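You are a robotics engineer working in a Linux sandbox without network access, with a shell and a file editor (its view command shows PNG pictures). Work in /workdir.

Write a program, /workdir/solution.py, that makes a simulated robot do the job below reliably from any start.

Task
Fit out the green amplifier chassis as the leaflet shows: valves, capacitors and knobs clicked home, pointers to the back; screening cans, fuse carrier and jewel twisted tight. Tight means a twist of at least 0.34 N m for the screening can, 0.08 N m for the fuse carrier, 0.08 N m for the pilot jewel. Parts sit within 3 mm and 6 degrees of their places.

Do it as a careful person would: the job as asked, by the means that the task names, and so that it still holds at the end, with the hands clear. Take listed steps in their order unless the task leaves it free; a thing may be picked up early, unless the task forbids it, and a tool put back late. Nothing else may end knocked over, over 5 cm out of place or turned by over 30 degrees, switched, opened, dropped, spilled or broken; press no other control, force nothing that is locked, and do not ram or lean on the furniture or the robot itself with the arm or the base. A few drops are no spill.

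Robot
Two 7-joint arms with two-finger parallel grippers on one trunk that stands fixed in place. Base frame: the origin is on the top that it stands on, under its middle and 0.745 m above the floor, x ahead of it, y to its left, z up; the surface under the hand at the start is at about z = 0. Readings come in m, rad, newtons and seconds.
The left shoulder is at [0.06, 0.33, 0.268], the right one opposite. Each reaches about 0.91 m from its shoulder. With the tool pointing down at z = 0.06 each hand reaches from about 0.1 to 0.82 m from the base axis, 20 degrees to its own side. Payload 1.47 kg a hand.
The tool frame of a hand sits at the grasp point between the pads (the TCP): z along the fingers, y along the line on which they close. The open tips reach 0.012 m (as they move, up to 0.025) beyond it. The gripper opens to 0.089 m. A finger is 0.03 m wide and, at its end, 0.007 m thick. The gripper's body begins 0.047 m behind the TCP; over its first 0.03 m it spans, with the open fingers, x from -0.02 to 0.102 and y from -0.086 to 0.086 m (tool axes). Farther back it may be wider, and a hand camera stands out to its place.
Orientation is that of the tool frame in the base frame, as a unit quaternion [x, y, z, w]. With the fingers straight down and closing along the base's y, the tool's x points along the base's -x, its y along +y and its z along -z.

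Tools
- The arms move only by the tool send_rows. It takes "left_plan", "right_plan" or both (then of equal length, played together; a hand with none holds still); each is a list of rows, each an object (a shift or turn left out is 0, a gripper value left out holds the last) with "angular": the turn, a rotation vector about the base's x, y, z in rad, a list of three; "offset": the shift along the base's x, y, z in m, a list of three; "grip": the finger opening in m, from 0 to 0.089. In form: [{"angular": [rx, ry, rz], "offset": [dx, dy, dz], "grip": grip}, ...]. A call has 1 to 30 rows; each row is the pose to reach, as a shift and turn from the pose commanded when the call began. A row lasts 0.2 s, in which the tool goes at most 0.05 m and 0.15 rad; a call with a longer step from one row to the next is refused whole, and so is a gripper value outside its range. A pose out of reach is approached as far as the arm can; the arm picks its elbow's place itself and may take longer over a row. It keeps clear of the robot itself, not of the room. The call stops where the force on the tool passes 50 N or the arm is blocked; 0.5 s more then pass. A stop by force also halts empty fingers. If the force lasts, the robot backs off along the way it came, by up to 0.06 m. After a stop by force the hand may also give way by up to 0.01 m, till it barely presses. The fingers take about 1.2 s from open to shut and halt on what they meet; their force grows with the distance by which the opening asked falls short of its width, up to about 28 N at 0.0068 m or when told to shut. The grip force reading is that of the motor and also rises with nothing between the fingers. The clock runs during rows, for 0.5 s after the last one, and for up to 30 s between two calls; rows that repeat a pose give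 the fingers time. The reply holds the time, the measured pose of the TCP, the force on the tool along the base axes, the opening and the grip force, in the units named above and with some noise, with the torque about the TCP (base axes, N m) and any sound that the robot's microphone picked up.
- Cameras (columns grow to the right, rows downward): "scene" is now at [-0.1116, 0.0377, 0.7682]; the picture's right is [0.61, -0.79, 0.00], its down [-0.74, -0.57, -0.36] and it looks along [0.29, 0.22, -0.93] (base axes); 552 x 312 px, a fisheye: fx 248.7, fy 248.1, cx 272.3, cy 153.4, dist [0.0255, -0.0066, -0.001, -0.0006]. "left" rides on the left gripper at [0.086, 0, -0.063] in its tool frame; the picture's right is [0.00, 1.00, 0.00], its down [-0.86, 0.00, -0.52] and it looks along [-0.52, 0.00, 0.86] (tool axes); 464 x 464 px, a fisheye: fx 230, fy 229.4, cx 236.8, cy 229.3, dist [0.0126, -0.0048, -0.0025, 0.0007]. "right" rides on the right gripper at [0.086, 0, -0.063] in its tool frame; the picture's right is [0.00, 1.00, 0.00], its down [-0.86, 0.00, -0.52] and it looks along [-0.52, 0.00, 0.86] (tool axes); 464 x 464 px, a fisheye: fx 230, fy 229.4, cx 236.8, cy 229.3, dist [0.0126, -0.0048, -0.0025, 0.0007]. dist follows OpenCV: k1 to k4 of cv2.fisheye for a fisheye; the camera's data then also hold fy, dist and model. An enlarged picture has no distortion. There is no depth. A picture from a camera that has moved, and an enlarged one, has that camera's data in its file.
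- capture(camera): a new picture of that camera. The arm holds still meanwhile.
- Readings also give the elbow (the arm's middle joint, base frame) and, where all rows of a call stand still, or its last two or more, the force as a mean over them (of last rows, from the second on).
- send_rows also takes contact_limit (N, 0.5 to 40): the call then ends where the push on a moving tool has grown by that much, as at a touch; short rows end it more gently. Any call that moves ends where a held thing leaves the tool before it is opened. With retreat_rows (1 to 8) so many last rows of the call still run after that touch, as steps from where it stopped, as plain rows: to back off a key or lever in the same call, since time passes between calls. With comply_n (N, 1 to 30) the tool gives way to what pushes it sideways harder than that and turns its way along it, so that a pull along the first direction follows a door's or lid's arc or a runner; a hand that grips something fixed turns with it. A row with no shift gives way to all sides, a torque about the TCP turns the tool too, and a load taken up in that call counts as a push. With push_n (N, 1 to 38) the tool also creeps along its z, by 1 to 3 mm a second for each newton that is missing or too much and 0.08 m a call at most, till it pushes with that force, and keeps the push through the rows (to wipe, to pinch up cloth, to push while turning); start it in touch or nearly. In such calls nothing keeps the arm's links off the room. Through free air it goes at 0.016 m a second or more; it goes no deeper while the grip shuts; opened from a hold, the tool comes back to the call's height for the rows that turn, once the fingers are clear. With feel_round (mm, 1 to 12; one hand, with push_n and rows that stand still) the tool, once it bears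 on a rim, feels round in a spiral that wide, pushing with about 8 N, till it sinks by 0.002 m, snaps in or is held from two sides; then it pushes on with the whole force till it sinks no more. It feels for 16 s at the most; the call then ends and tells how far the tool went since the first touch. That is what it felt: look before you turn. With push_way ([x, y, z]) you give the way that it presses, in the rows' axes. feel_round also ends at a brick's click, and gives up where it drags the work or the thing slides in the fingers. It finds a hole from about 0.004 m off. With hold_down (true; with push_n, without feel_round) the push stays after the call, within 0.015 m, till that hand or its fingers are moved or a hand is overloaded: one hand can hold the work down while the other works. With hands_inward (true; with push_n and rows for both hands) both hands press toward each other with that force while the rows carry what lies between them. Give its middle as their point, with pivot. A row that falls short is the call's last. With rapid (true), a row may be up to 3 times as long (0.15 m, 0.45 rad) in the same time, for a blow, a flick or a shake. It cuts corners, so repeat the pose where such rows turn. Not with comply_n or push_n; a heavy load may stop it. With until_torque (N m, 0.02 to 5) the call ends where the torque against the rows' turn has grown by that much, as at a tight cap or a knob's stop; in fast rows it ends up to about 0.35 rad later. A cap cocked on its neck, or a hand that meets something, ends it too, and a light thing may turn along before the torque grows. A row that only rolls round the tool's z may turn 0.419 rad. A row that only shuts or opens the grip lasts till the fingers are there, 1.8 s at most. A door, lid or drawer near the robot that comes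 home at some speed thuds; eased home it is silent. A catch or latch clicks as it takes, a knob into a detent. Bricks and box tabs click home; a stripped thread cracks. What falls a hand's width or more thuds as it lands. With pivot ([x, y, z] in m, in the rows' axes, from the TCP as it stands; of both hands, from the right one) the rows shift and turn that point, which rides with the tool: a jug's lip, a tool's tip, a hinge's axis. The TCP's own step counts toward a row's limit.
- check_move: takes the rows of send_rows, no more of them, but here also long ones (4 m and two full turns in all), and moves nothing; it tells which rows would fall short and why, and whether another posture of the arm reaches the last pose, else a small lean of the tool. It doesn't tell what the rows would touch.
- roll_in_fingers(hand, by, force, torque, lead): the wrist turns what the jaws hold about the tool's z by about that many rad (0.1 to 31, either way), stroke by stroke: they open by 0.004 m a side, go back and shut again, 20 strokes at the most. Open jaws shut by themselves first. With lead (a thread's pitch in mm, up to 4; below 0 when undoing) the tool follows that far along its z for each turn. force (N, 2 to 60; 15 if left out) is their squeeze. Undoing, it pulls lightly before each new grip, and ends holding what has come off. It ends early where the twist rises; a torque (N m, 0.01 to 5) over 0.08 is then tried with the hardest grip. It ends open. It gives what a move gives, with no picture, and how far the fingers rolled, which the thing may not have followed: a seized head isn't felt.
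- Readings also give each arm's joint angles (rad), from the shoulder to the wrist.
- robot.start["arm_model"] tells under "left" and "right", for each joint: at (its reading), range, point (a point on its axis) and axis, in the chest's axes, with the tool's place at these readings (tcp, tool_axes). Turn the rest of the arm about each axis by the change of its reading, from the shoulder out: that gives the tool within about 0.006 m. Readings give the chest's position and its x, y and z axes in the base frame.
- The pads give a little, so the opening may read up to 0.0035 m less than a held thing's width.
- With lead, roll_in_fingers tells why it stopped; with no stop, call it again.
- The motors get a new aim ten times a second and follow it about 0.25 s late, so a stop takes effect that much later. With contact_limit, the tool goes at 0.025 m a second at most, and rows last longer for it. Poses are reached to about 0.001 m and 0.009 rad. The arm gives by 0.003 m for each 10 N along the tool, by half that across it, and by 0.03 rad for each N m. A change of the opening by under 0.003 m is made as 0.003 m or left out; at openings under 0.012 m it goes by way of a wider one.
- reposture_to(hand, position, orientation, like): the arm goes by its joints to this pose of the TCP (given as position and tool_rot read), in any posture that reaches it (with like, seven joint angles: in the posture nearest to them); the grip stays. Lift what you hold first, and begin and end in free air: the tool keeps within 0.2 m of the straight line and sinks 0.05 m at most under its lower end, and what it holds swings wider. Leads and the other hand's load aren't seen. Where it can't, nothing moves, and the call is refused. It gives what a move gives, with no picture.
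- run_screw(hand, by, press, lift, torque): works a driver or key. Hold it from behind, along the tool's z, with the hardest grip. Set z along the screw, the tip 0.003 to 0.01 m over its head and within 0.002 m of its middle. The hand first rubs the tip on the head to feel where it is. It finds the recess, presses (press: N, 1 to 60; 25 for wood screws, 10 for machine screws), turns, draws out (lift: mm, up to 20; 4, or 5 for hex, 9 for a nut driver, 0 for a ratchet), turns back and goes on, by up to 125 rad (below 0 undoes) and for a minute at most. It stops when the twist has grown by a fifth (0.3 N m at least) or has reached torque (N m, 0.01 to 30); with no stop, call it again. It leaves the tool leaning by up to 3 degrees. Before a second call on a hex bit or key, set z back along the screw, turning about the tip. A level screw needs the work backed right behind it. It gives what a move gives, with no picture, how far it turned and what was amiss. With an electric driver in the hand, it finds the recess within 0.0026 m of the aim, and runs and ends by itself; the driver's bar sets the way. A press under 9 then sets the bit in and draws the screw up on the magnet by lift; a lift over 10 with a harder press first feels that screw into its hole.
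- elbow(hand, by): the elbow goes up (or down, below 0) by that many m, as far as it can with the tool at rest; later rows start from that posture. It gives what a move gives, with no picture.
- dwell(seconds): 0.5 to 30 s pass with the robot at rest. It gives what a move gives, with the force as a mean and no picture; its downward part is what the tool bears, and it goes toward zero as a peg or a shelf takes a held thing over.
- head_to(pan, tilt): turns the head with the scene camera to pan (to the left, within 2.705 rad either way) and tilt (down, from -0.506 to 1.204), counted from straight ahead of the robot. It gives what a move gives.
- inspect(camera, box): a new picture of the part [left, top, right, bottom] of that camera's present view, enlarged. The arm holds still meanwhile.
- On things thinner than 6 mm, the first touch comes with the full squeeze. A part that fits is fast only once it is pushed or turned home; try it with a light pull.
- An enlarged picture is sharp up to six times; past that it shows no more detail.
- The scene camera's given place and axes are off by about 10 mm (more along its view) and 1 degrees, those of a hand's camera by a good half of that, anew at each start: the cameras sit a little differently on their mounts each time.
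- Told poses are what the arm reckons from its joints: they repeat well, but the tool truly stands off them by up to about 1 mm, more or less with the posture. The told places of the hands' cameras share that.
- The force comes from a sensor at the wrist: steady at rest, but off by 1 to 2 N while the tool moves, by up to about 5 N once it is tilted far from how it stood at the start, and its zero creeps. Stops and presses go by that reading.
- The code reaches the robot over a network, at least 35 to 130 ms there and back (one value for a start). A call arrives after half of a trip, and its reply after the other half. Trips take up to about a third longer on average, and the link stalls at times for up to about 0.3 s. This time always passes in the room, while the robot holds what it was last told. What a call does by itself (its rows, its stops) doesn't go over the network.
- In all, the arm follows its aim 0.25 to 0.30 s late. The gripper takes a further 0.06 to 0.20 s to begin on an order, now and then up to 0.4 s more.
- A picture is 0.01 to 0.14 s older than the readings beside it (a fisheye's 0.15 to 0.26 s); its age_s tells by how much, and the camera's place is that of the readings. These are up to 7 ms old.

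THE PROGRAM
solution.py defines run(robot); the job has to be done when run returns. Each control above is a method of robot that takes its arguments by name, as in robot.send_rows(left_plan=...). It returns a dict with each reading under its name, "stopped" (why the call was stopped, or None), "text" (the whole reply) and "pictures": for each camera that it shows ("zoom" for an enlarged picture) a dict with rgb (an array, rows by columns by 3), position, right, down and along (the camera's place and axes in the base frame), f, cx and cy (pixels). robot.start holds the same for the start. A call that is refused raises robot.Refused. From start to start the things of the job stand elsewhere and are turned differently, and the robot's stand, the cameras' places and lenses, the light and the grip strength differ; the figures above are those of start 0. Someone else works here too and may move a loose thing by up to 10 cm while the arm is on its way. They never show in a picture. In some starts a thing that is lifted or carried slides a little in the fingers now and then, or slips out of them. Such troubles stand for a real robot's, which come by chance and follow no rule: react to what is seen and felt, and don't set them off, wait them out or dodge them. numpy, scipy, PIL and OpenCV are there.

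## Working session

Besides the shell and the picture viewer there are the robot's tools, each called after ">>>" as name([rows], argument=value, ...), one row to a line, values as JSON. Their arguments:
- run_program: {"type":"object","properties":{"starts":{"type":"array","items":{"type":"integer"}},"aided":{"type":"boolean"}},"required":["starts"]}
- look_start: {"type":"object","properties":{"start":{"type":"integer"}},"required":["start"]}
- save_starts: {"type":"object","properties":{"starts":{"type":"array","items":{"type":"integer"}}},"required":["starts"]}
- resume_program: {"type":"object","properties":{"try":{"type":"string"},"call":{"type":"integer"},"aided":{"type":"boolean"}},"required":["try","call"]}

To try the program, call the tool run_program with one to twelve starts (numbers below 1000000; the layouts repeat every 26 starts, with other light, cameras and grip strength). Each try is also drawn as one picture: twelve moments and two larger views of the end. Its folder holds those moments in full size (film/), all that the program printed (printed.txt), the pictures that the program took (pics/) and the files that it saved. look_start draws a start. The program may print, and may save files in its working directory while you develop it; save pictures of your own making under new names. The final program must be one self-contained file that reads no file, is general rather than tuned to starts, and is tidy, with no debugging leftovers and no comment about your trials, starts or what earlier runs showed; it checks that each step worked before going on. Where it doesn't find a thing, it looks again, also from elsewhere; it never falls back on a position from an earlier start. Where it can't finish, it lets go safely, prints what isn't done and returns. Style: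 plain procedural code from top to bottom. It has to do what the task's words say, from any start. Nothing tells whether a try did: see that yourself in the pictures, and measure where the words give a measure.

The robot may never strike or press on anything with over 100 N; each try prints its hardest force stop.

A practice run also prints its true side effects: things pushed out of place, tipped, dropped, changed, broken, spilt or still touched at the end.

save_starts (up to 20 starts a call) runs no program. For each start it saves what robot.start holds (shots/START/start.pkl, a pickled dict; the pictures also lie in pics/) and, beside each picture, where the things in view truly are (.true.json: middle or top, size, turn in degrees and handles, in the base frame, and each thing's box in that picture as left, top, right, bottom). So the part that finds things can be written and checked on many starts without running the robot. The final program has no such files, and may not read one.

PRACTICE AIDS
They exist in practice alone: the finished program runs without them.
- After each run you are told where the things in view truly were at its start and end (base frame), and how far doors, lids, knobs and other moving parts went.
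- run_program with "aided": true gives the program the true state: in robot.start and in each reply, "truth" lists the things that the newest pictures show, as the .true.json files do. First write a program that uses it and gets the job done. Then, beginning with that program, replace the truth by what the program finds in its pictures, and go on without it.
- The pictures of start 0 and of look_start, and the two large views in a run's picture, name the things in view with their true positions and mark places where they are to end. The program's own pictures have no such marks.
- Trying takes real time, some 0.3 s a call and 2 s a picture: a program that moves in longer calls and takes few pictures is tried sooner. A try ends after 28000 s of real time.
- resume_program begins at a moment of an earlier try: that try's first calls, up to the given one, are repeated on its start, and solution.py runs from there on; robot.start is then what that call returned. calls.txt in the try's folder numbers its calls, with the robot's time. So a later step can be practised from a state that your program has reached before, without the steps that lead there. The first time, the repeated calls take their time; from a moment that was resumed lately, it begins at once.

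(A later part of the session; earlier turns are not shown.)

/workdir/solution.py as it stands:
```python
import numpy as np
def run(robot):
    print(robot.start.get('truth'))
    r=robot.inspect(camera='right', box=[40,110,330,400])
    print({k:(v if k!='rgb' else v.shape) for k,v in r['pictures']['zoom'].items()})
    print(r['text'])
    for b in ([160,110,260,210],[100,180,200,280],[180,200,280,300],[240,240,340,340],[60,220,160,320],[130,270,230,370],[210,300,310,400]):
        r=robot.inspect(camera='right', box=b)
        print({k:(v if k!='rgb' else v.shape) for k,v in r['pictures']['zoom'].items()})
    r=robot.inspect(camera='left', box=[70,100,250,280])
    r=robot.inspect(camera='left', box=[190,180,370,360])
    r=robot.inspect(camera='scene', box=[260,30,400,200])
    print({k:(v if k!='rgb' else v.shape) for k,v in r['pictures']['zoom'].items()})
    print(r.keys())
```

>>> run_program(starts=[0], aided=true)

```text
start 0: the program ran to its end; ended at 1 s after 11 calls; force stops 0; side effects: none; picture: runs/004_start0/film.png
truly, at the start (base frame, m): brown-footed valve middle [0.793, 0.419, 0.027], turned 89.0 degrees; black-footed valve middle [0.525, 0.5, 0.028], turned -37.0 degrees; black-footed valve middle [0.367, 0.5, 0.016], turned 17.0 degrees; small glass valve middle [0.66, 0.361, 0.049], turned -135.0 degrees; screening can middle [0.593, 0.18, 0.021], turned 55.0 degrees; small glass valve middle [0.61, 0.411, 0.049], turned -135.0 degrees; screening can middle [0.24, -0.022, 0.027], turned -35.0 degrees; small glass valve middle [0.561, 0.46, 0.049], turned -135.0 degrees; screening can middle [0.072, 0.001, 0.015], turned 24.0 degrees; tall can capacitor middle [0.77, 0.497, 0.029], turned -149.0 degrees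; tall can capacitor middle [0.695, 0.557, 0.029], turned -77.0 degrees; pointer knob middle [0.318, -0.102, 0.009], turned -57.0 degrees; pointer knob middle [0.29, -0.001, 0.023], turned 27.0 degrees; pointer knob middle [0.215, -0.072, 0.023], turned 72.0 degrees; pointer knob middle [0.138, 0.198, 0.009], turned 18.0 degrees; fuse carrier middle [0.225, 0.099, 0.024], turned -41.0 degrees
truly, at the end (base frame, m): brown-footed valve middle [0.793, 0.419, 0.027], turned 89.0 degrees; black-footed valve middle [0.525, 0.5, 0.028], turned -37.0 degrees; black-footed valve middle [0.367, 0.5, 0.016], turned 17.0 degrees; small glass valve middle [0.66, 0.361, 0.049], turned -135.0 degrees; screening can middle [0.593, 0.18, 0.021], turned 55.0 degrees; small glass valve middle [0.61, 0.411, 0.049], turned -135.0 degrees; screening can middle [0.24, -0.022, 0.027], turned -35.0 degrees; small glass valve middle [0.561, 0.46, 0.049], turned -135.0 degrees; screening can middle [0.072, 0.001, 0.015], turned 24.0 degrees; tall can capacitor middle [0.77, 0.497, 0.029], turned -149.0 degrees; tall can capacitor middle [0.695, 0.557, 0.029], turned -77.0 degrees; pointer knob middle [0.318, -0.102, 0.009], turned -57.0 degrees; pointer knob middle [0.29, -0.001, 0.023], turned 27.0 degrees; pointer knob middle [0.215, -0.072, 0.023], turned 72.0 degrees; pointer knob middle [0.138, 0.198, 0.009], turned 18.0 degrees; fuse carrier middle [0.225, 0.099, 0.024], turned -41.0 degrees
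ight': array([-5.0e-04,  1.0e+00,  2.3e-03]), 'down': array([ 8.568e-01, -7.000e-04,  5.157e-01]), 'along': array([ 0.5157,  0.0023, -0.8568]), 'f': 157.5, 'cx': 337.7, 'cy': 125.9, 'age_s': 0.207, 'rgb': (464, 464, 3)}
0.68 times; it has an f, cx and cy of its own
{'position': array([0.4109, 0.0327, 0.3583]), 'right': array([-6.0e-04,  1.0e+00,  2.3e-03]), 'down': array([ 8.568e-01, -7.000e-04,  5.157e-01]), 'along': array([ 0.5157,  0.0023, -0.8568]), 'f': 908.5, 'cx': 354.8, 'cy': 540.7, 'age_s': 0.19, 'rgb': (464, 464, 3)}
{'position': array([0.4109, 0.0327, 0.3583]), 'right': array([-6.0e-04,  1.0e+00,  2.3e-03]), 'down': array([ 8.568e-01, -7.000e-04,  5.157e-01]), 'along': array([ 0.5157,  0.0023, -0.8568]), 'f': 884.1, 'cx': 606.5, 'cy': 228.6, 'age_s': 0.204, 'rgb': (464, 464, 3)}
{'position': array([0.4108, 0.0327, 0.3583]), 'right': array([-5.0e-04,  1.0e+00,  2.3e-03]), 'down': array([ 8.568e-01, -7.000e-04,  5.158e-01]), 'along': array([ 0.5158,  0.0023, -0.8568]), 'f': 1017.6, 'cx': 264.5, 'cy': 133.3, 'age_s': 0.197, 'rgb': (464, 464, 3)}
{'position': array([0.4108, 0.0327, 0.3583]), 'right': array([-5.0e-04,  1.0e+00,  2.3e-03]), 'down': array([ 8.567e-01, -7.000e-04,  5.158e-01]), 'along': array([ 0.5158,  0.0023, -0.8567]), 'f': 897.6, 'cx': -9.8, 'cy': -42.3, 'age_s': 0.191, 'rgb': (464, 464, 3)}
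{'position': array([0.4109, 0.0327, 0.3583]), 'right': array([-5.0e-04,  1.0e+00,  2.3e-03]), 'down': array([ 8.567e-01, -8.000e-04,  5.158e-01]), 'along': array([ 0.5158,  0.0023, -0.8567]), 'f': 677.3, 'cx': 698.5, 'cy': 69.3, 'age_s': 0.184, 'rgb': (464, 464, 3)}
{'position': array([0.4109, 0.0327, 0.3583]), 'right': array([-4.0e-04,  1.0e+00,  2.3e-03]), 'down': array([ 8.567e-01, -8.000e-04,  5.158e-01]), 'along': array([ 0.5158,  0.0022, -0.8567]), 'f': 791.3, 'cx': 473.0, 'cy': -142.2, 'age_s': 0.194, 'rgb': (464, 464, 3)}
{'position': array([0.4109, 0.0327, 0.3583]), 'right': array([-4.0e-04,  1.0e+00,  2.3e-03]), 'down': array([ 8.567e-01, -8.000e-04,  5.158e-01]), 'along': array([ 0.5158,  0.0022, -0.8568]), 'f': 728.2, 'cx': 135.4, 'cy': -232.4, 'age_s': 0.198, 'rgb': (464, 464, 3)}
{'position': array([-0.1116,  0.0377,  0.7682]), 'right': array([ 0.6143, -0.789 ,  0.    ]), 'down': array([-0.7354, -0.5726, -0.3624]), 'along': array([ 0.2859,  0.2226, -0.932 ]), 'f': 688.6, 'cx': 82.9, 'cy': 409.1, 'age_s': 0.21, 'rgb': (552, 552, 3)}
dict_keys(['stopped', 'text', '2.77 times; it has an f, cx and cy of its own', 'truth', 'pictures'])
```

```bash
cd /workdir; ls runs/004_start0 runs/004_start0/*/; cat runs/004_start0/calls.txt; cat > dev/mont.py <<'E'
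import sys,cv2,numpy as np
# mont.py out cols scale files...
out=sys.argv[1]; cols=int(sys.argv[2]); sc=float(sys.argv[3]); fs=sys.argv[4:]
rot=False
if fs[0]=='-r': rot=True; fs=fs[1:]
ims=[cv2.imread(f) for f in fs]
if rot: ims=[np.ascontiguousarray(i[::-1,::-1]) for i in ims]
ims=[cv2.resize(i,None,fx=sc,fy=sc,interpolation=cv2.INTER_CUBIC if sc>1 else cv2.INTER_AREA) for i in ims]
h=max(i.shape[0] for i in ims); w=max(i.shape[1] for i in ims)
rows=(len(ims)+cols-1)//cols
M=np.zeros((rows*h,cols*w,3),np.uint8)
for k,i in enumerate(ims):
    r,c=divmod(k,cols); M[r*h:r*h+i.shape[0],c*w:c*w+i.shape[1]]=i
    cv2.putText(M,fs[k].split('/')[-1][:-4],(c*w+3,r*h+14),0,0.45,(0,255,255),1)
cv2.imwrite(out,M)
E
python3 dev/mont.py dev/v.png 4 1 -r $(ls runs/004_start0/pics/*zoom*.png)
```

```text
runs/004_start0:
calls.txt
film
film.png
pics
printed.txt
solution.py

runs/004_start0/film/:
00_0s.png
01_0s.png
02_0s.png
03_0s.png
04_0s.png
05_0s.png
06_1s.png
07_1s.png
08_1s.png
09_1s.png
10_1s.png
11_1s.png

runs/004_start0/pics/:
000_left.json
000_left.png
000_right.json
000_right.png
000_scene.json
000_scene.png
001_zoom.json
001_zoom.png
002_zoom.json
002_zoom.png
003_zoom.json
003_zoom.png
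004_zoom.json
004_zoom.png
005_zoom.json
005_zoom.png
006_zoom.json
006_zoom.png
007_zoom.json
007_zoom.png
008_zoom.json
008_zoom.png
009_zoom.json
009_zoom.png
010_zoom.json
010_zoom.png
011_zoom.json
011_zoom.png
1 0.0 s inspect
2 0.1 s inspect
3 0.2 s inspect
4 0.2 s inspect
5 0.3 s inspect
6 0.3 s inspect
7 0.6 s inspect
8 0.6 s inspect
9 0.7 s inspect
10 0.8 s inspect
11 0.8 s inspect
```

View /workdir/dev/v.png

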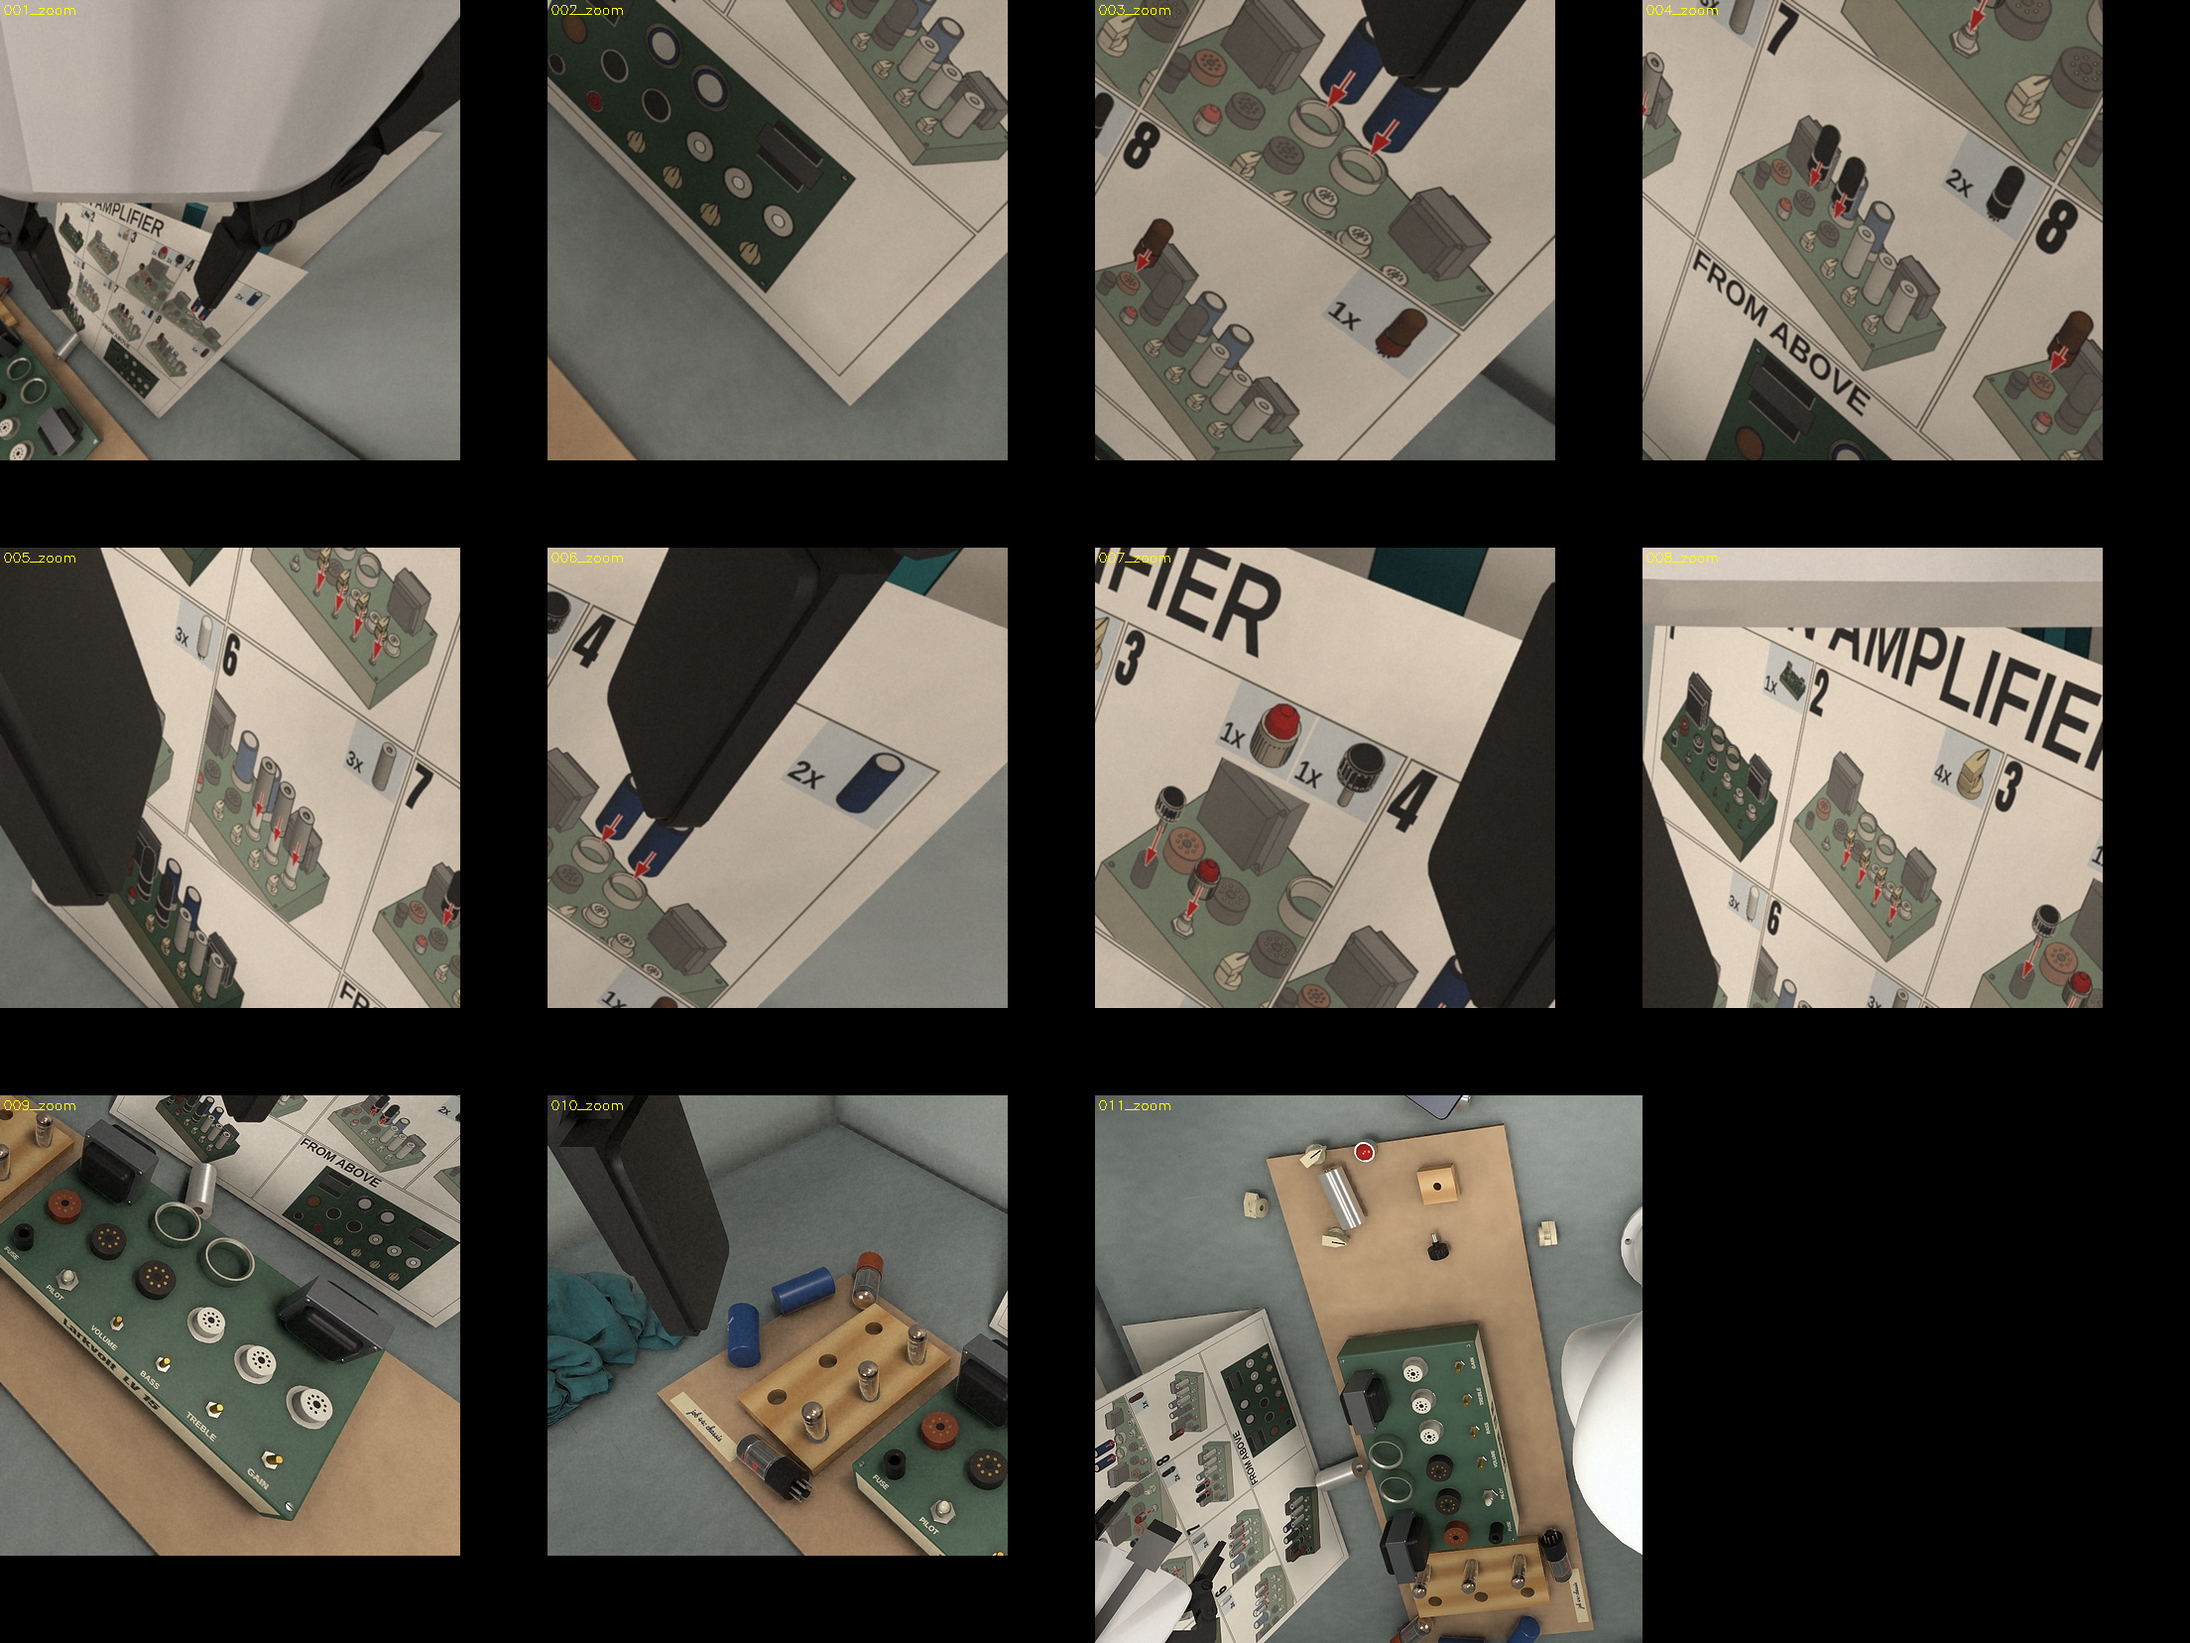

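View /workdir/runs/004_start0/film.png

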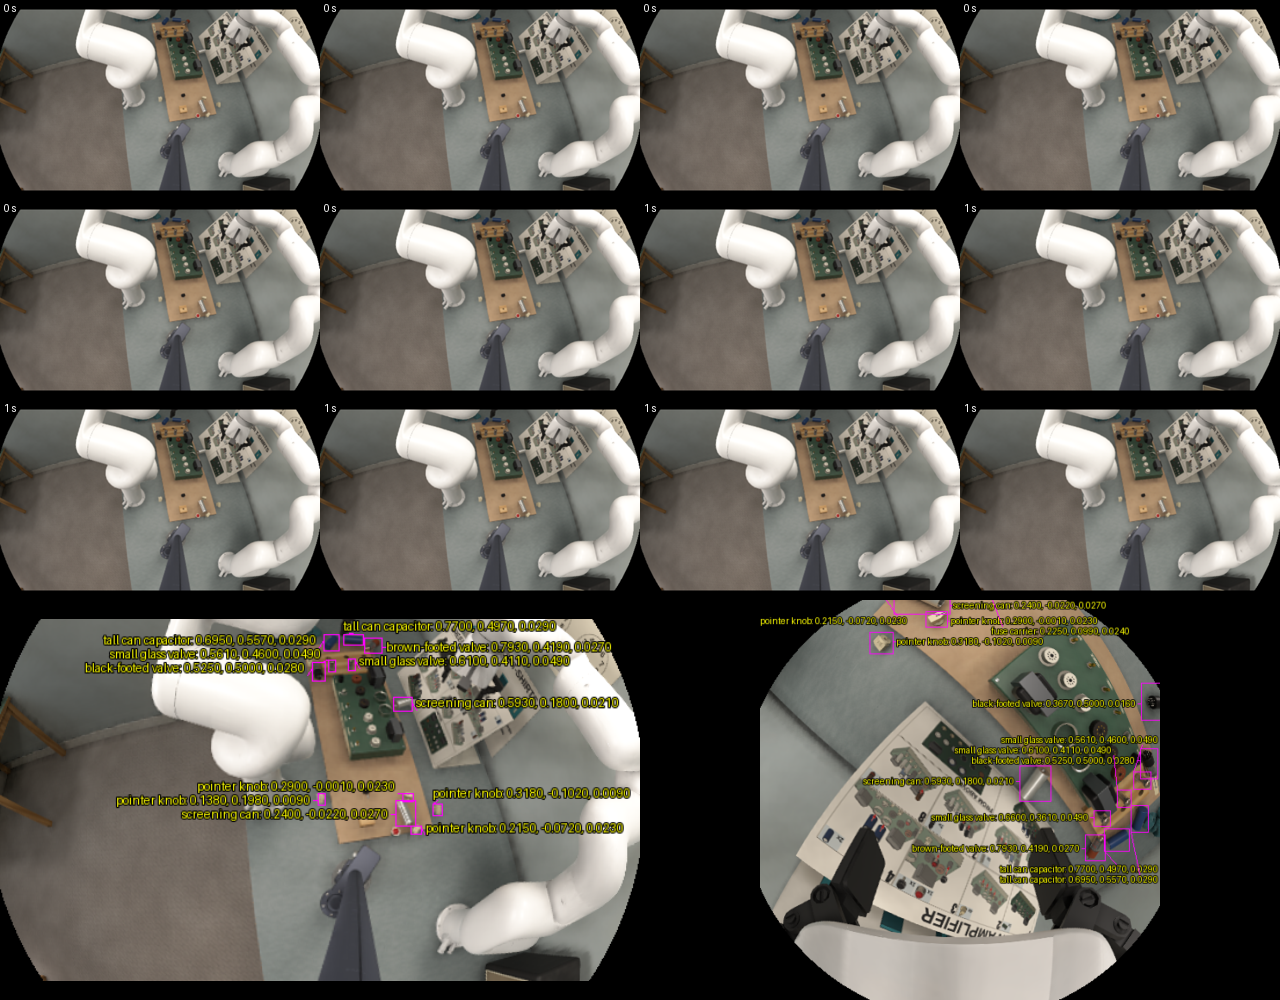

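```bash
cd /workdir; cat > dev/core0.py <<'E'
import numpy as np, cv2, time, pickle
from scipy.spatial.transform import Rotation as Rot
np.set_printoptions(precision=4, suppress=True, linewidth=160)
S={}
def A(*a): return np.array(a,float)
def unit(v): v=np.asarray(v,float); return v/np.linalg.norm(v)
def rz(a): return Rot.from_rotvec([0,0,a]).as_matrix()
def rv(v): return Rot.from_rotvec(v).as_matrix()
DOWN=np.diag([-1.,1.,-1.])
def down(yaw_deg, tilt_deg=0):
    return rz(np.radians(yaw_deg))@DOWN@rv([0,np.radians(tilt_deg),0])
def note(r):
    for k,v in r.items():
        if k not in('pictures',): S[k]=v
    for c,p in r.get('pictures',{}).items(): S['pic_'+c]=p
    return r
def init(robot):
    S['robot']=robot; note(robot.start); S['log']=[]
def pose(h): return np.array(S[h+'_position'],float), Rot.from_quat(S[h+'_tool_rot']).as_matrix()
def move(h,p=None,R=None,grip=None,step=0.045,astep=0.14,hold=0,**kw):
    p0,R0=pose(h)
    p=p0 if p is None else np.asarray(p,float); R=R0 if R is None else R
    d=p-p0; w=Rot.from_matrix(R@R0.T).as_rotvec()
    n=max(1,int(np.ceil(max(np.linalg.norm(d)/step,np.linalg.norm(w)/astep))))
    done=0
    while done<n:
        m=min(30-hold,n-done)
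        rows=[dict(offset=(d*(i+1)/n).tolist(),angular=(w*(i+1)/n).tolist()) for i in range(m)]
        if grip is not None:
            for r in rows: r['grip']=float(grip)
        rows+=[rows[-1]]*hold
        r=note(S['robot'].send_rows(**{h+'_plan':rows},**kw)); done+=m
        if r['stopped']: print('STOPPED',r['stopped']); break
    return r
def grip(h,g):
    return note(S['robot'].send_rows(**{h+'_plan':[dict(grip=float(g))]}))
def project(pic,P):
    P=np.atleast_2d(P)-pic['position']
    x,y,z=P@pic['right'],P@pic['down'],P@pic['along']
    if pic.get('model')=='fisheye':
        r=np.hypot(x,y)+1e-12; t=np.arctan2(r,z); k=pic['dist']
        td=t*(1+k[0]*t**2+k[1]*t**4+k[2]*t**6+k[3]*t**8)
        return np.c_[pic['cx']+pic['f']*td*x/r,pic['cy']+pic['fy']*td*y/r]
    return np.c_[pic['cx']+pic['f']*x/z,pic['cy']+pic['f']*y/z]
def camnow(h):
    p,R=pose(h); c=dict(S['pic_'+h]) if 'pic_'+h in S else dict(f=230,fy=229.4,cx=236.8,cy=229.3,dist=[0.0126,-0.0048,-0.0025,0.0007],model='fisheye')
    c['position']=p+R@A(0.0868,0,-0.063); c['right']=R@A(0,1,0); c['down']=R@A(-0.8568,0,-0.5157); c['along']=R@A(-0.5157,0,0.8568)
    return c
def zoom(h,P,half,tag=''):
    c=camnow(h); u=project(c,P)[0]; d=np.linalg.norm(np.asarray(P)-c['position'])
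    s=max(c['f']*half/d,12)
    box=[int(max(0,u[0]-s)),int(max(0,u[1]-s)),int(min(464,u[0]+s)),int(min(464,u[1]+s))]
    r=S['robot'].inspect(camera=h,box=box); z=r['pictures']['zoom']
    z['tcp'],z['R']=pose(h); z['tag']=tag; z['hand']=h; z['box']=box; z['joints']=S[h+'_joint angles']; z['gap']=S[h+'_finger_gap']
    if 'truth' in r: S['truth']=r['truth']; z['truth']=r['truth']
    S['log'].append(z)
    return z
def cap(h,tag=''):
    r=note(S['robot'].capture(camera=h)); z=r['pictures'][h]
    if h!='scene': z['tcp'],z['R']=pose(h)
    z['tag']=tag; z['hand']=h
    if 'truth' in r: z['truth']=r['truth']
    S['log'].append(z)
    return z
def save(): pickle.dump(S['log'],open('log.pkl','wb'))
def show(h,tag=''):
    print(tag,'t=%.1f'%S['clock'],np.array(S[h+'_position']),'F',S[h+'_ft_force'],'T',S[h+'_torque'],'gap',S[h+'_finger_gap'],'gf',S[h+'_grasp_force'],'stop',S['stopped'])
def place_cam(P,yaw,dist,tilt=0,elev=None):
    """tool pose with the camera straight over P"""
    R=down(yaw,tilt)
    return np.asarray(P)+A(0,0,dist)-R@A(0.0868,0,-0.063),R
E
cat > dev/e1.py <<'E'
def run(robot):
    init(robot)
    t=time.time()
    r=move('right',A(0.3,-0.3,0.3))
    print(time.time()-t, r.keys(), r['text'])
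    C=A(0.45,0.24,0.05)
    p,R=place_cam(C,-45,0.27)
    t=time.time()
    r=move('left',p,R); print(time.time()-t, r['text'])
    t=time.time()
    cap('left'); print(time.time()-t)
    zoom('left',C,0.17); print(time.time()-t)
    for k in (-0.11,-0.035,0.04,0.115):
        Q=C+k*A(.7071,.7071,0)
        p,R=place_cam(Q,-45,0.2)
        move('left',p,R); show('left'); print(p)
        zoom('left',Q+0.04*A(.7071,-.7071,0),0.045)
        zoom('left',Q-0.04*A(.7071,-.7071,0),0.045)
    save()
E
cat dev/core0.py dev/e1.py > solution.py
```

```text
(no output)
```

>>> run_program(starts=[0])

```text
start 0: the program ran to its end; ended at 12 s after 16 calls; force stops 0; side effects: none; picture: runs/005_start0/film.png
truly, at the start (base frame, m): brown-footed valve middle [0.793, 0.419, 0.027], turned 89.0 degrees; black-footed valve middle [0.525, 0.5, 0.028], turned -37.0 degrees; black-footed valve middle [0.367, 0.5, 0.016], turned 17.0 degrees; small glass valve middle [0.66, 0.361, 0.049], turned -135.0 degrees; screening can middle [0.593, 0.18, 0.021], turned 55.0 degrees; small glass valve middle [0.61, 0.411, 0.049], turned -135.0 degrees; screening can middle [0.24, -0.022, 0.027], turned -35.0 degrees; small glass valve middle [0.561, 0.46, 0.049], turned -135.0 degrees; screening can middle [0.072, 0.001, 0.015], turned 24.0 degrees; tall can capacitor middle [0.77, 0.497, 0.029], turned -149.0 degrees; tall can capacitor middle [0.695, 0.557, 0.029], turned -77.0 degrees; pointer knob middle [0.318, -0.102, 0.009], turned -57.0 degrees; pointer knob middle [0.29, -0.001, 0.023], turned 27.0 degrees; pointer knob middle [0.215, -0.072, 0.023], turned 72.0 degrees; pointer knob middle [0.138, 0.198, 0.009], turned 18.0 degrees; fuse carrier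 middle [0.225, 0.099, 0.024], turned -41.0 degrees
truly, at the end (base frame, m): brown-footed valve middle [0.793, 0.419, 0.027], turned 89.0 degrees; black-footed valve middle [0.525, 0.5, 0.028], turned -37.0 degrees; black-footed valve middle [0.367, 0.5, 0.016], turned 17.0 degrees; small glass valve middle [0.66, 0.361, 0.049], turned -135.0 degrees; screening can middle [0.593, 0.18, 0.021], turned 55.0 degrees; small glass valve middle [0.61, 0.411, 0.049], turned -135.0 degrees; screening can middle [0.24, -0.022, 0.027], turned -35.0 degrees; small glass valve middle [0.561, 0.46, 0.049], turned -135.0 degrees; screening can middle [0.072, 0.001, 0.015], turned 24.0 degrees; tall can capacitor middle [0.77, 0.497, 0.029], turned -149.0 degrees; tall can capacitor middle [0.695, 0.557, 0.029], turned -77.0 degrees; pointer knob middle [0.318, -0.102, 0.009], turned -57.0 degrees; pointer knob middle [0.29, -0.001, 0.023], turned 27.0 degrees; pointer knob middle [0.215, -0.072, 0.023], turned 72.0 degrees; pointer knob middle [0.138, 0.198, 0.009], turned 18.0 degrees; fuse carrier middle [0.225, 0.099, 0.024], turned -41.0 degrees
left_finger_gap', 'left_grasp_force', 'left_joint angles', 'left_elbow', 'right_position', 'right_tool_rot', 'right_ft_force', 'right_torque', 'right_finger_gap', 'right_grasp_force', 'right_joint angles', 'right_elbow', "right joints allow a turn about the tool's z of", 'chest position', 'chest axes', 'head pan, tilt', 'pictures']) clock: 3.2
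left_position: [0.398, 0.3792, 0.3616]
left_tool_rot: [0.0, 1.0, 0.0, 0.0]
left_ft_force: [-0.2, -0.1, -0.1]
left_torque: [0.01, -0.02, 0.0]
left_finger_gap: 0.0888
left_grasp_force: 0.0
left_joint angles: [-0.913, -0.562, 0.548, 2.082, 0.283, 1.553, 2.7]
left_elbow: [0.0092, 0.22, 0.5402]
right_position: [0.3005, -0.2992, 0.3004]
right_tool_rot: [0.0, 1.0, 0.0, 0.0]
right_ft_force: [0.5, 0.1, -0.2]
right_torque: [0.0, 0.08, 0.0]
right_finger_gap: 0.0888
right_grasp_force: 0.0
right_joint angles: [0.38, -0.85, -0.168, 2.501, -0.126, 1.484, -2.862]
right_elbow: [-0.1089, -0.407, 0.5]
right joints allow a turn about the tool's z of: [6.283, -1.745]
chest position: [0.0001, 0.0001, 0.2678]
chest axes: [[1.0, 0.0, 0.0], [0.0, 1.0, 0.0], [0.0, 0.0, 1.0]]
head pan, tilt: [0.661, 1.201]
2.7607526779174805 clock: 5.9
left_position: [0.5115, 0.1796, 0.257]
left_tool_rot: [0.382, 0.924, -0.001, 0.001]
left_ft_force: [-0.1, 0.0, -0.2]
left_torque: [0.0, -0.03, -0.01]
left_finger_gap: 0.0888
left_grasp_force: 0.0
left_joint angles: [-0.749, 0.002, 1.07, 1.957, 0.002, 1.182, 2.677]
left_elbow: [0.1098, 0.3139, 0.5611]
right_position: [0.3006, -0.2993, 0.3004]
right_tool_rot: [0.0, 1.0, 0.0, 0.0]
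right_ft_force: [0.1, 0.3, 0.0]
right_torque: [-0.04, 0.01, 0.0]
right_finger_gap: 0.0888
right_grasp_force: 0.1
right_joint angles: [0.38, -0.85, -0.168, 2.501, -0.126, 1.484, -2.862]
right_elbow: [-0.1089, -0.407, 0.5]
left joints allow a turn about the tool's z of: [6.283, -0.349]
chest position: [0.0001, 0.0001, 0.2678]
chest axes: [[1.0, 0.0, 0.0], [0.0, 1.0, 0.0], [0.0, 0.0, 1.0]]
head pan, tilt: [0.661, 1.201]
1.177002191543579
1.8510377407073975
 t=8.0 [0.4344 0.0998 0.1872] F [-0.4, 0.0, -0.5] T [-0.02, -0.07, 0.0] gap 0.0888 gf 0.1 stop None
[0.4336 0.1008 0.187 ]
 t=9.2 [0.4864 0.1544 0.1872] F [-0.4, 0.1, -0.2] T [-0.03, -0.06, 0.0] gap 0.0888 gf 0.0 stop None
[0.4866 0.1539 0.187 ]
 t=10.3 [0.5393 0.2061 0.1866] F [-0.3, -0.5, 0.0] T [0.06, -0.04, -0.01] gap 0.0888 gf 0.0 stop None
[0.5397 0.2069 0.187 ]
 t=12.2 [0.592  0.26   0.1871] F [-0.2, 0.0, 0.0] T [-0.01, -0.04, 0.0] gap 0.0888 gf 0.0 stop None
[0.5927 0.2599 0.187 ]
```

```bash
cd /workdir; ls runs/005_start0 runs/005_start0/pics | tr '\n' ' '; head -c 600 runs/005_start0/printed.txt; python3 dev/mont.py dev/v.png 4 1 -r $(ls runs/005_start0/pics/*zoom*.png | tail -8)
```

```text
runs/005_start0: calls.txt film film.png log.pkl pics printed.txt solution.py  runs/005_start0/pics: 000_left.json 000_left.png 000_right.json 000_right.png 000_scene.json 000_scene.png 004_left.json 004_left.png 005_zoom.json 005_zoom.png 007_zoom.json 007_zoom.png 008_zoom.json 008_zoom.png 010_zoom.json 010_zoom.png 011_zoom.json 011_zoom.png 013_zoom.json 013_zoom.png 014_zoom.json 014_zoom.png 017_zoom.json 017_zoom.png 018_zoom.json 018_zoom.png 3.3429512977600098 dict_keys(['stopped', 'text', 'clock', 'left_position', 'left_tool_rot', 'left_ft_force', 'left_torque', 'left_finger_gap', 'left_grasp_force', 'left_joint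 angles', 'left_elbow', 'right_position', 'right_tool_rot', 'right_ft_force', 'right_torque', 'right_finger_gap', 'right_grasp_force', 'right_joint angles', 'right_elbow', "right joints allow a turn about the tool's z of", 'chest position', 'chest axes', 'head pan, tilt', 'pictures']) clock: 3.2
left_position: [0.398, 0.3792, 0.3616]
left_tool_rot: [0.0, 1.0, 0.0, 0.0]
left_ft_force: [-0.2, -0.1, -0.1]
left_torque: [0.01, 
```

View /workdir/dev/v.png

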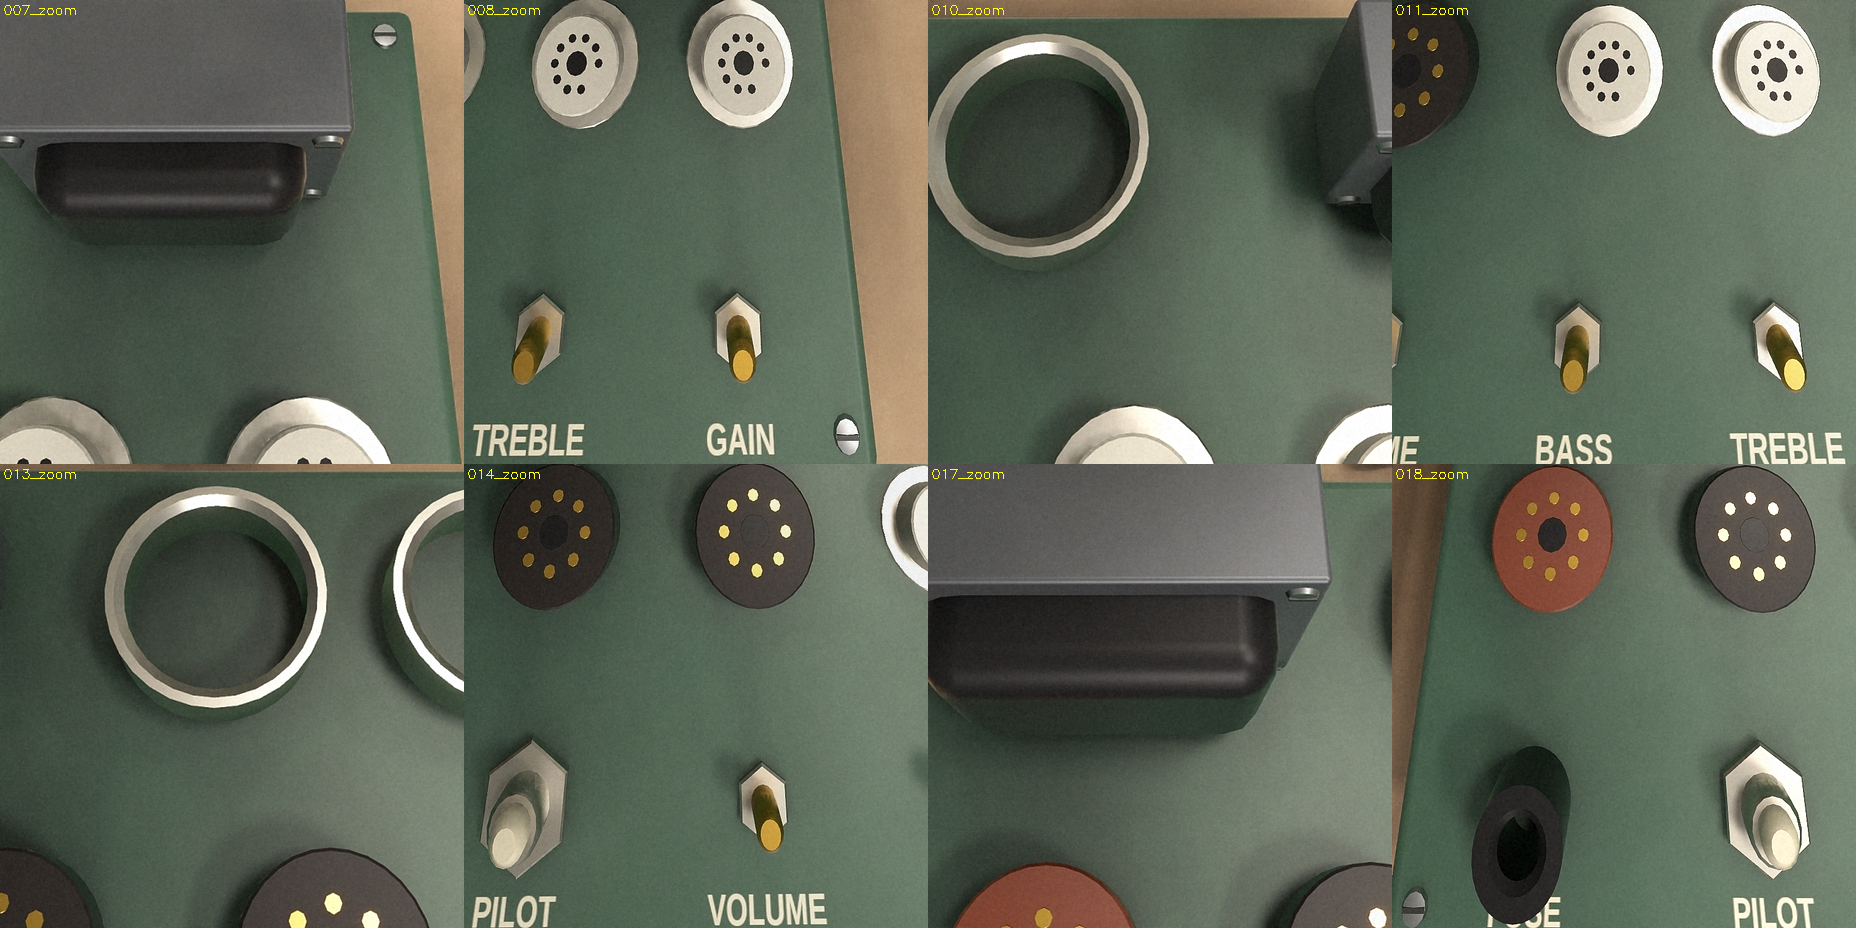

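```bash
cd /workdir; cat > dev/e2.py <<'E'
def view(h,P,yaw,half,dist=0.16,tilt=0):
    # camera axis 20 deg from the part
    R=down(yaw,tilt)
    p=np.asarray(P)-R@A(0.03,0,dist-0.07)
    move(h,p,R); return zoom(h,P,half)
def run(robot):
    init(robot)
    r=move('right',A(0.3,-0.3,0.3))
    for P,half,yaws in [((0.367,0.5,0.016),0.055,(-70,0)),((0.525,0.5,0.028),0.055,(-40,)),((0.61,0.411,0.049),0.04,(0,)),((0.695,0.557,0.029),0.05,(-60,10)),((0.77,0.497,0.029),0.05,(10,)),((0.793,0.419,0.027),0.055,(0,))]:
        for y in yaws:
            view('left',P,y,half,dist=0.2)
    move('left',A(0.4,0.45,0.3),down(0))
    move('right',A(0.3,-0.1,0.25))
    for P,half,yaws in [((0.318,-0.102,0.009),0.022,(0,60)),((0.29,-0.001,0.023),0.022,(60,)),((0.24,-0.022,0.027),0.045,(0,90)),((0.19,-0.035,0.024),0.03,(90,)),((0.225,0.099,0.024),0.025,(90,)),((0.175,0.05,0.024),0.035,(90,))]:
        for y in yaws:
            view('right',P,y,half)
    save()
E
cat dev/core0.py dev/e2.py > solution.py
```

```text
(no output)
```

>>> run_program(starts=[0], aided=true)

```text
start 0: the program ran to its end; ended at 40 s after 35 calls; force stops 0; side effects: none; picture: runs/006_start0/film.png
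truly, at the start (base frame, m): brown-footed valve middle [0.793, 0.419, 0.027], turned 89.0 degrees; black-footed valve middle [0.525, 0.5, 0.028], turned -37.0 degrees; black-footed valve middle [0.367, 0.5, 0.016], turned 17.0 degrees; small glass valve middle [0.66, 0.361, 0.049], turned -135.0 degrees; screening can middle [0.593, 0.18, 0.021], turned 55.0 degrees; small glass valve middle [0.61, 0.411, 0.049], turned -135.0 degrees; screening can middle [0.24, -0.022, 0.027], turned -35.0 degrees; small glass valve middle [0.561, 0.46, 0.049], turned -135.0 degrees; screening can middle [0.072, 0.001, 0.015], turned 24.0 degrees; tall can capacitor middle [0.77, 0.497, 0.029], turned -149.0 degrees; tall can capacitor middle [0.695, 0.557, 0.029], turned -77.0 degrees; pointer knob middle [0.318, -0.102, 0.009], turned -57.0 degrees; pointer knob middle [0.29, -0.001, 0.023], turned 27.0 degrees; pointer knob middle [0.215, -0.072, 0.023], turned 72.0 degrees; pointer knob middle [0.138, 0.198, 0.009], turned 18.0 degrees; fuse carrier middle [0.225, 0.099, 0.024], turned -41.0 degrees
truly, at the end (base frame, m): brown-footed valve middle [0.793, 0.419, 0.027], turned 89.0 degrees; black-footed valve middle [0.525, 0.5, 0.028], turned -37.0 degrees; black-footed valve middle [0.367, 0.5, 0.016], turned 17.0 degrees; small glass valve middle [0.66, 0.361, 0.049], turned -135.0 degrees; screening can middle [0.593, 0.18, 0.021], turned 55.0 degrees; small glass valve middle [0.61, 0.411, 0.049], turned -135.0 degrees; screening can middle [0.24, -0.022, 0.027], turned -35.0 degrees; small glass valve middle [0.561, 0.46, 0.049], turned -135.0 degrees; screening can middle [0.072, 0.001, 0.015], turned 24.0 degrees; tall can capacitor middle [0.77, 0.497,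 0.029], turned -149.0 degrees; tall can capacitor middle [0.695, 0.557, 0.029], turned -77.0 degrees; pointer knob middle [0.318, -0.102, 0.009], turned -57.0 degrees; pointer knob middle [0.29, -0.001, 0.023], turned 27.0 degrees; pointer knob middle [0.215, -0.072, 0.023], turned 72.0 degrees; pointer knob middle [0.138, 0.198, 0.009], turned 18.0 degrees; fuse carrier middle [0.225, 0.099, 0.024], turned -41.0 degrees
```

```bash
cd /workdir; d=$(ls -d runs/* | tail -1); python3 dev/mont.py dev/v.png 4 0.9 -r $(ls $d/pics/*zoom*.png)
```

```text
(no output)
```

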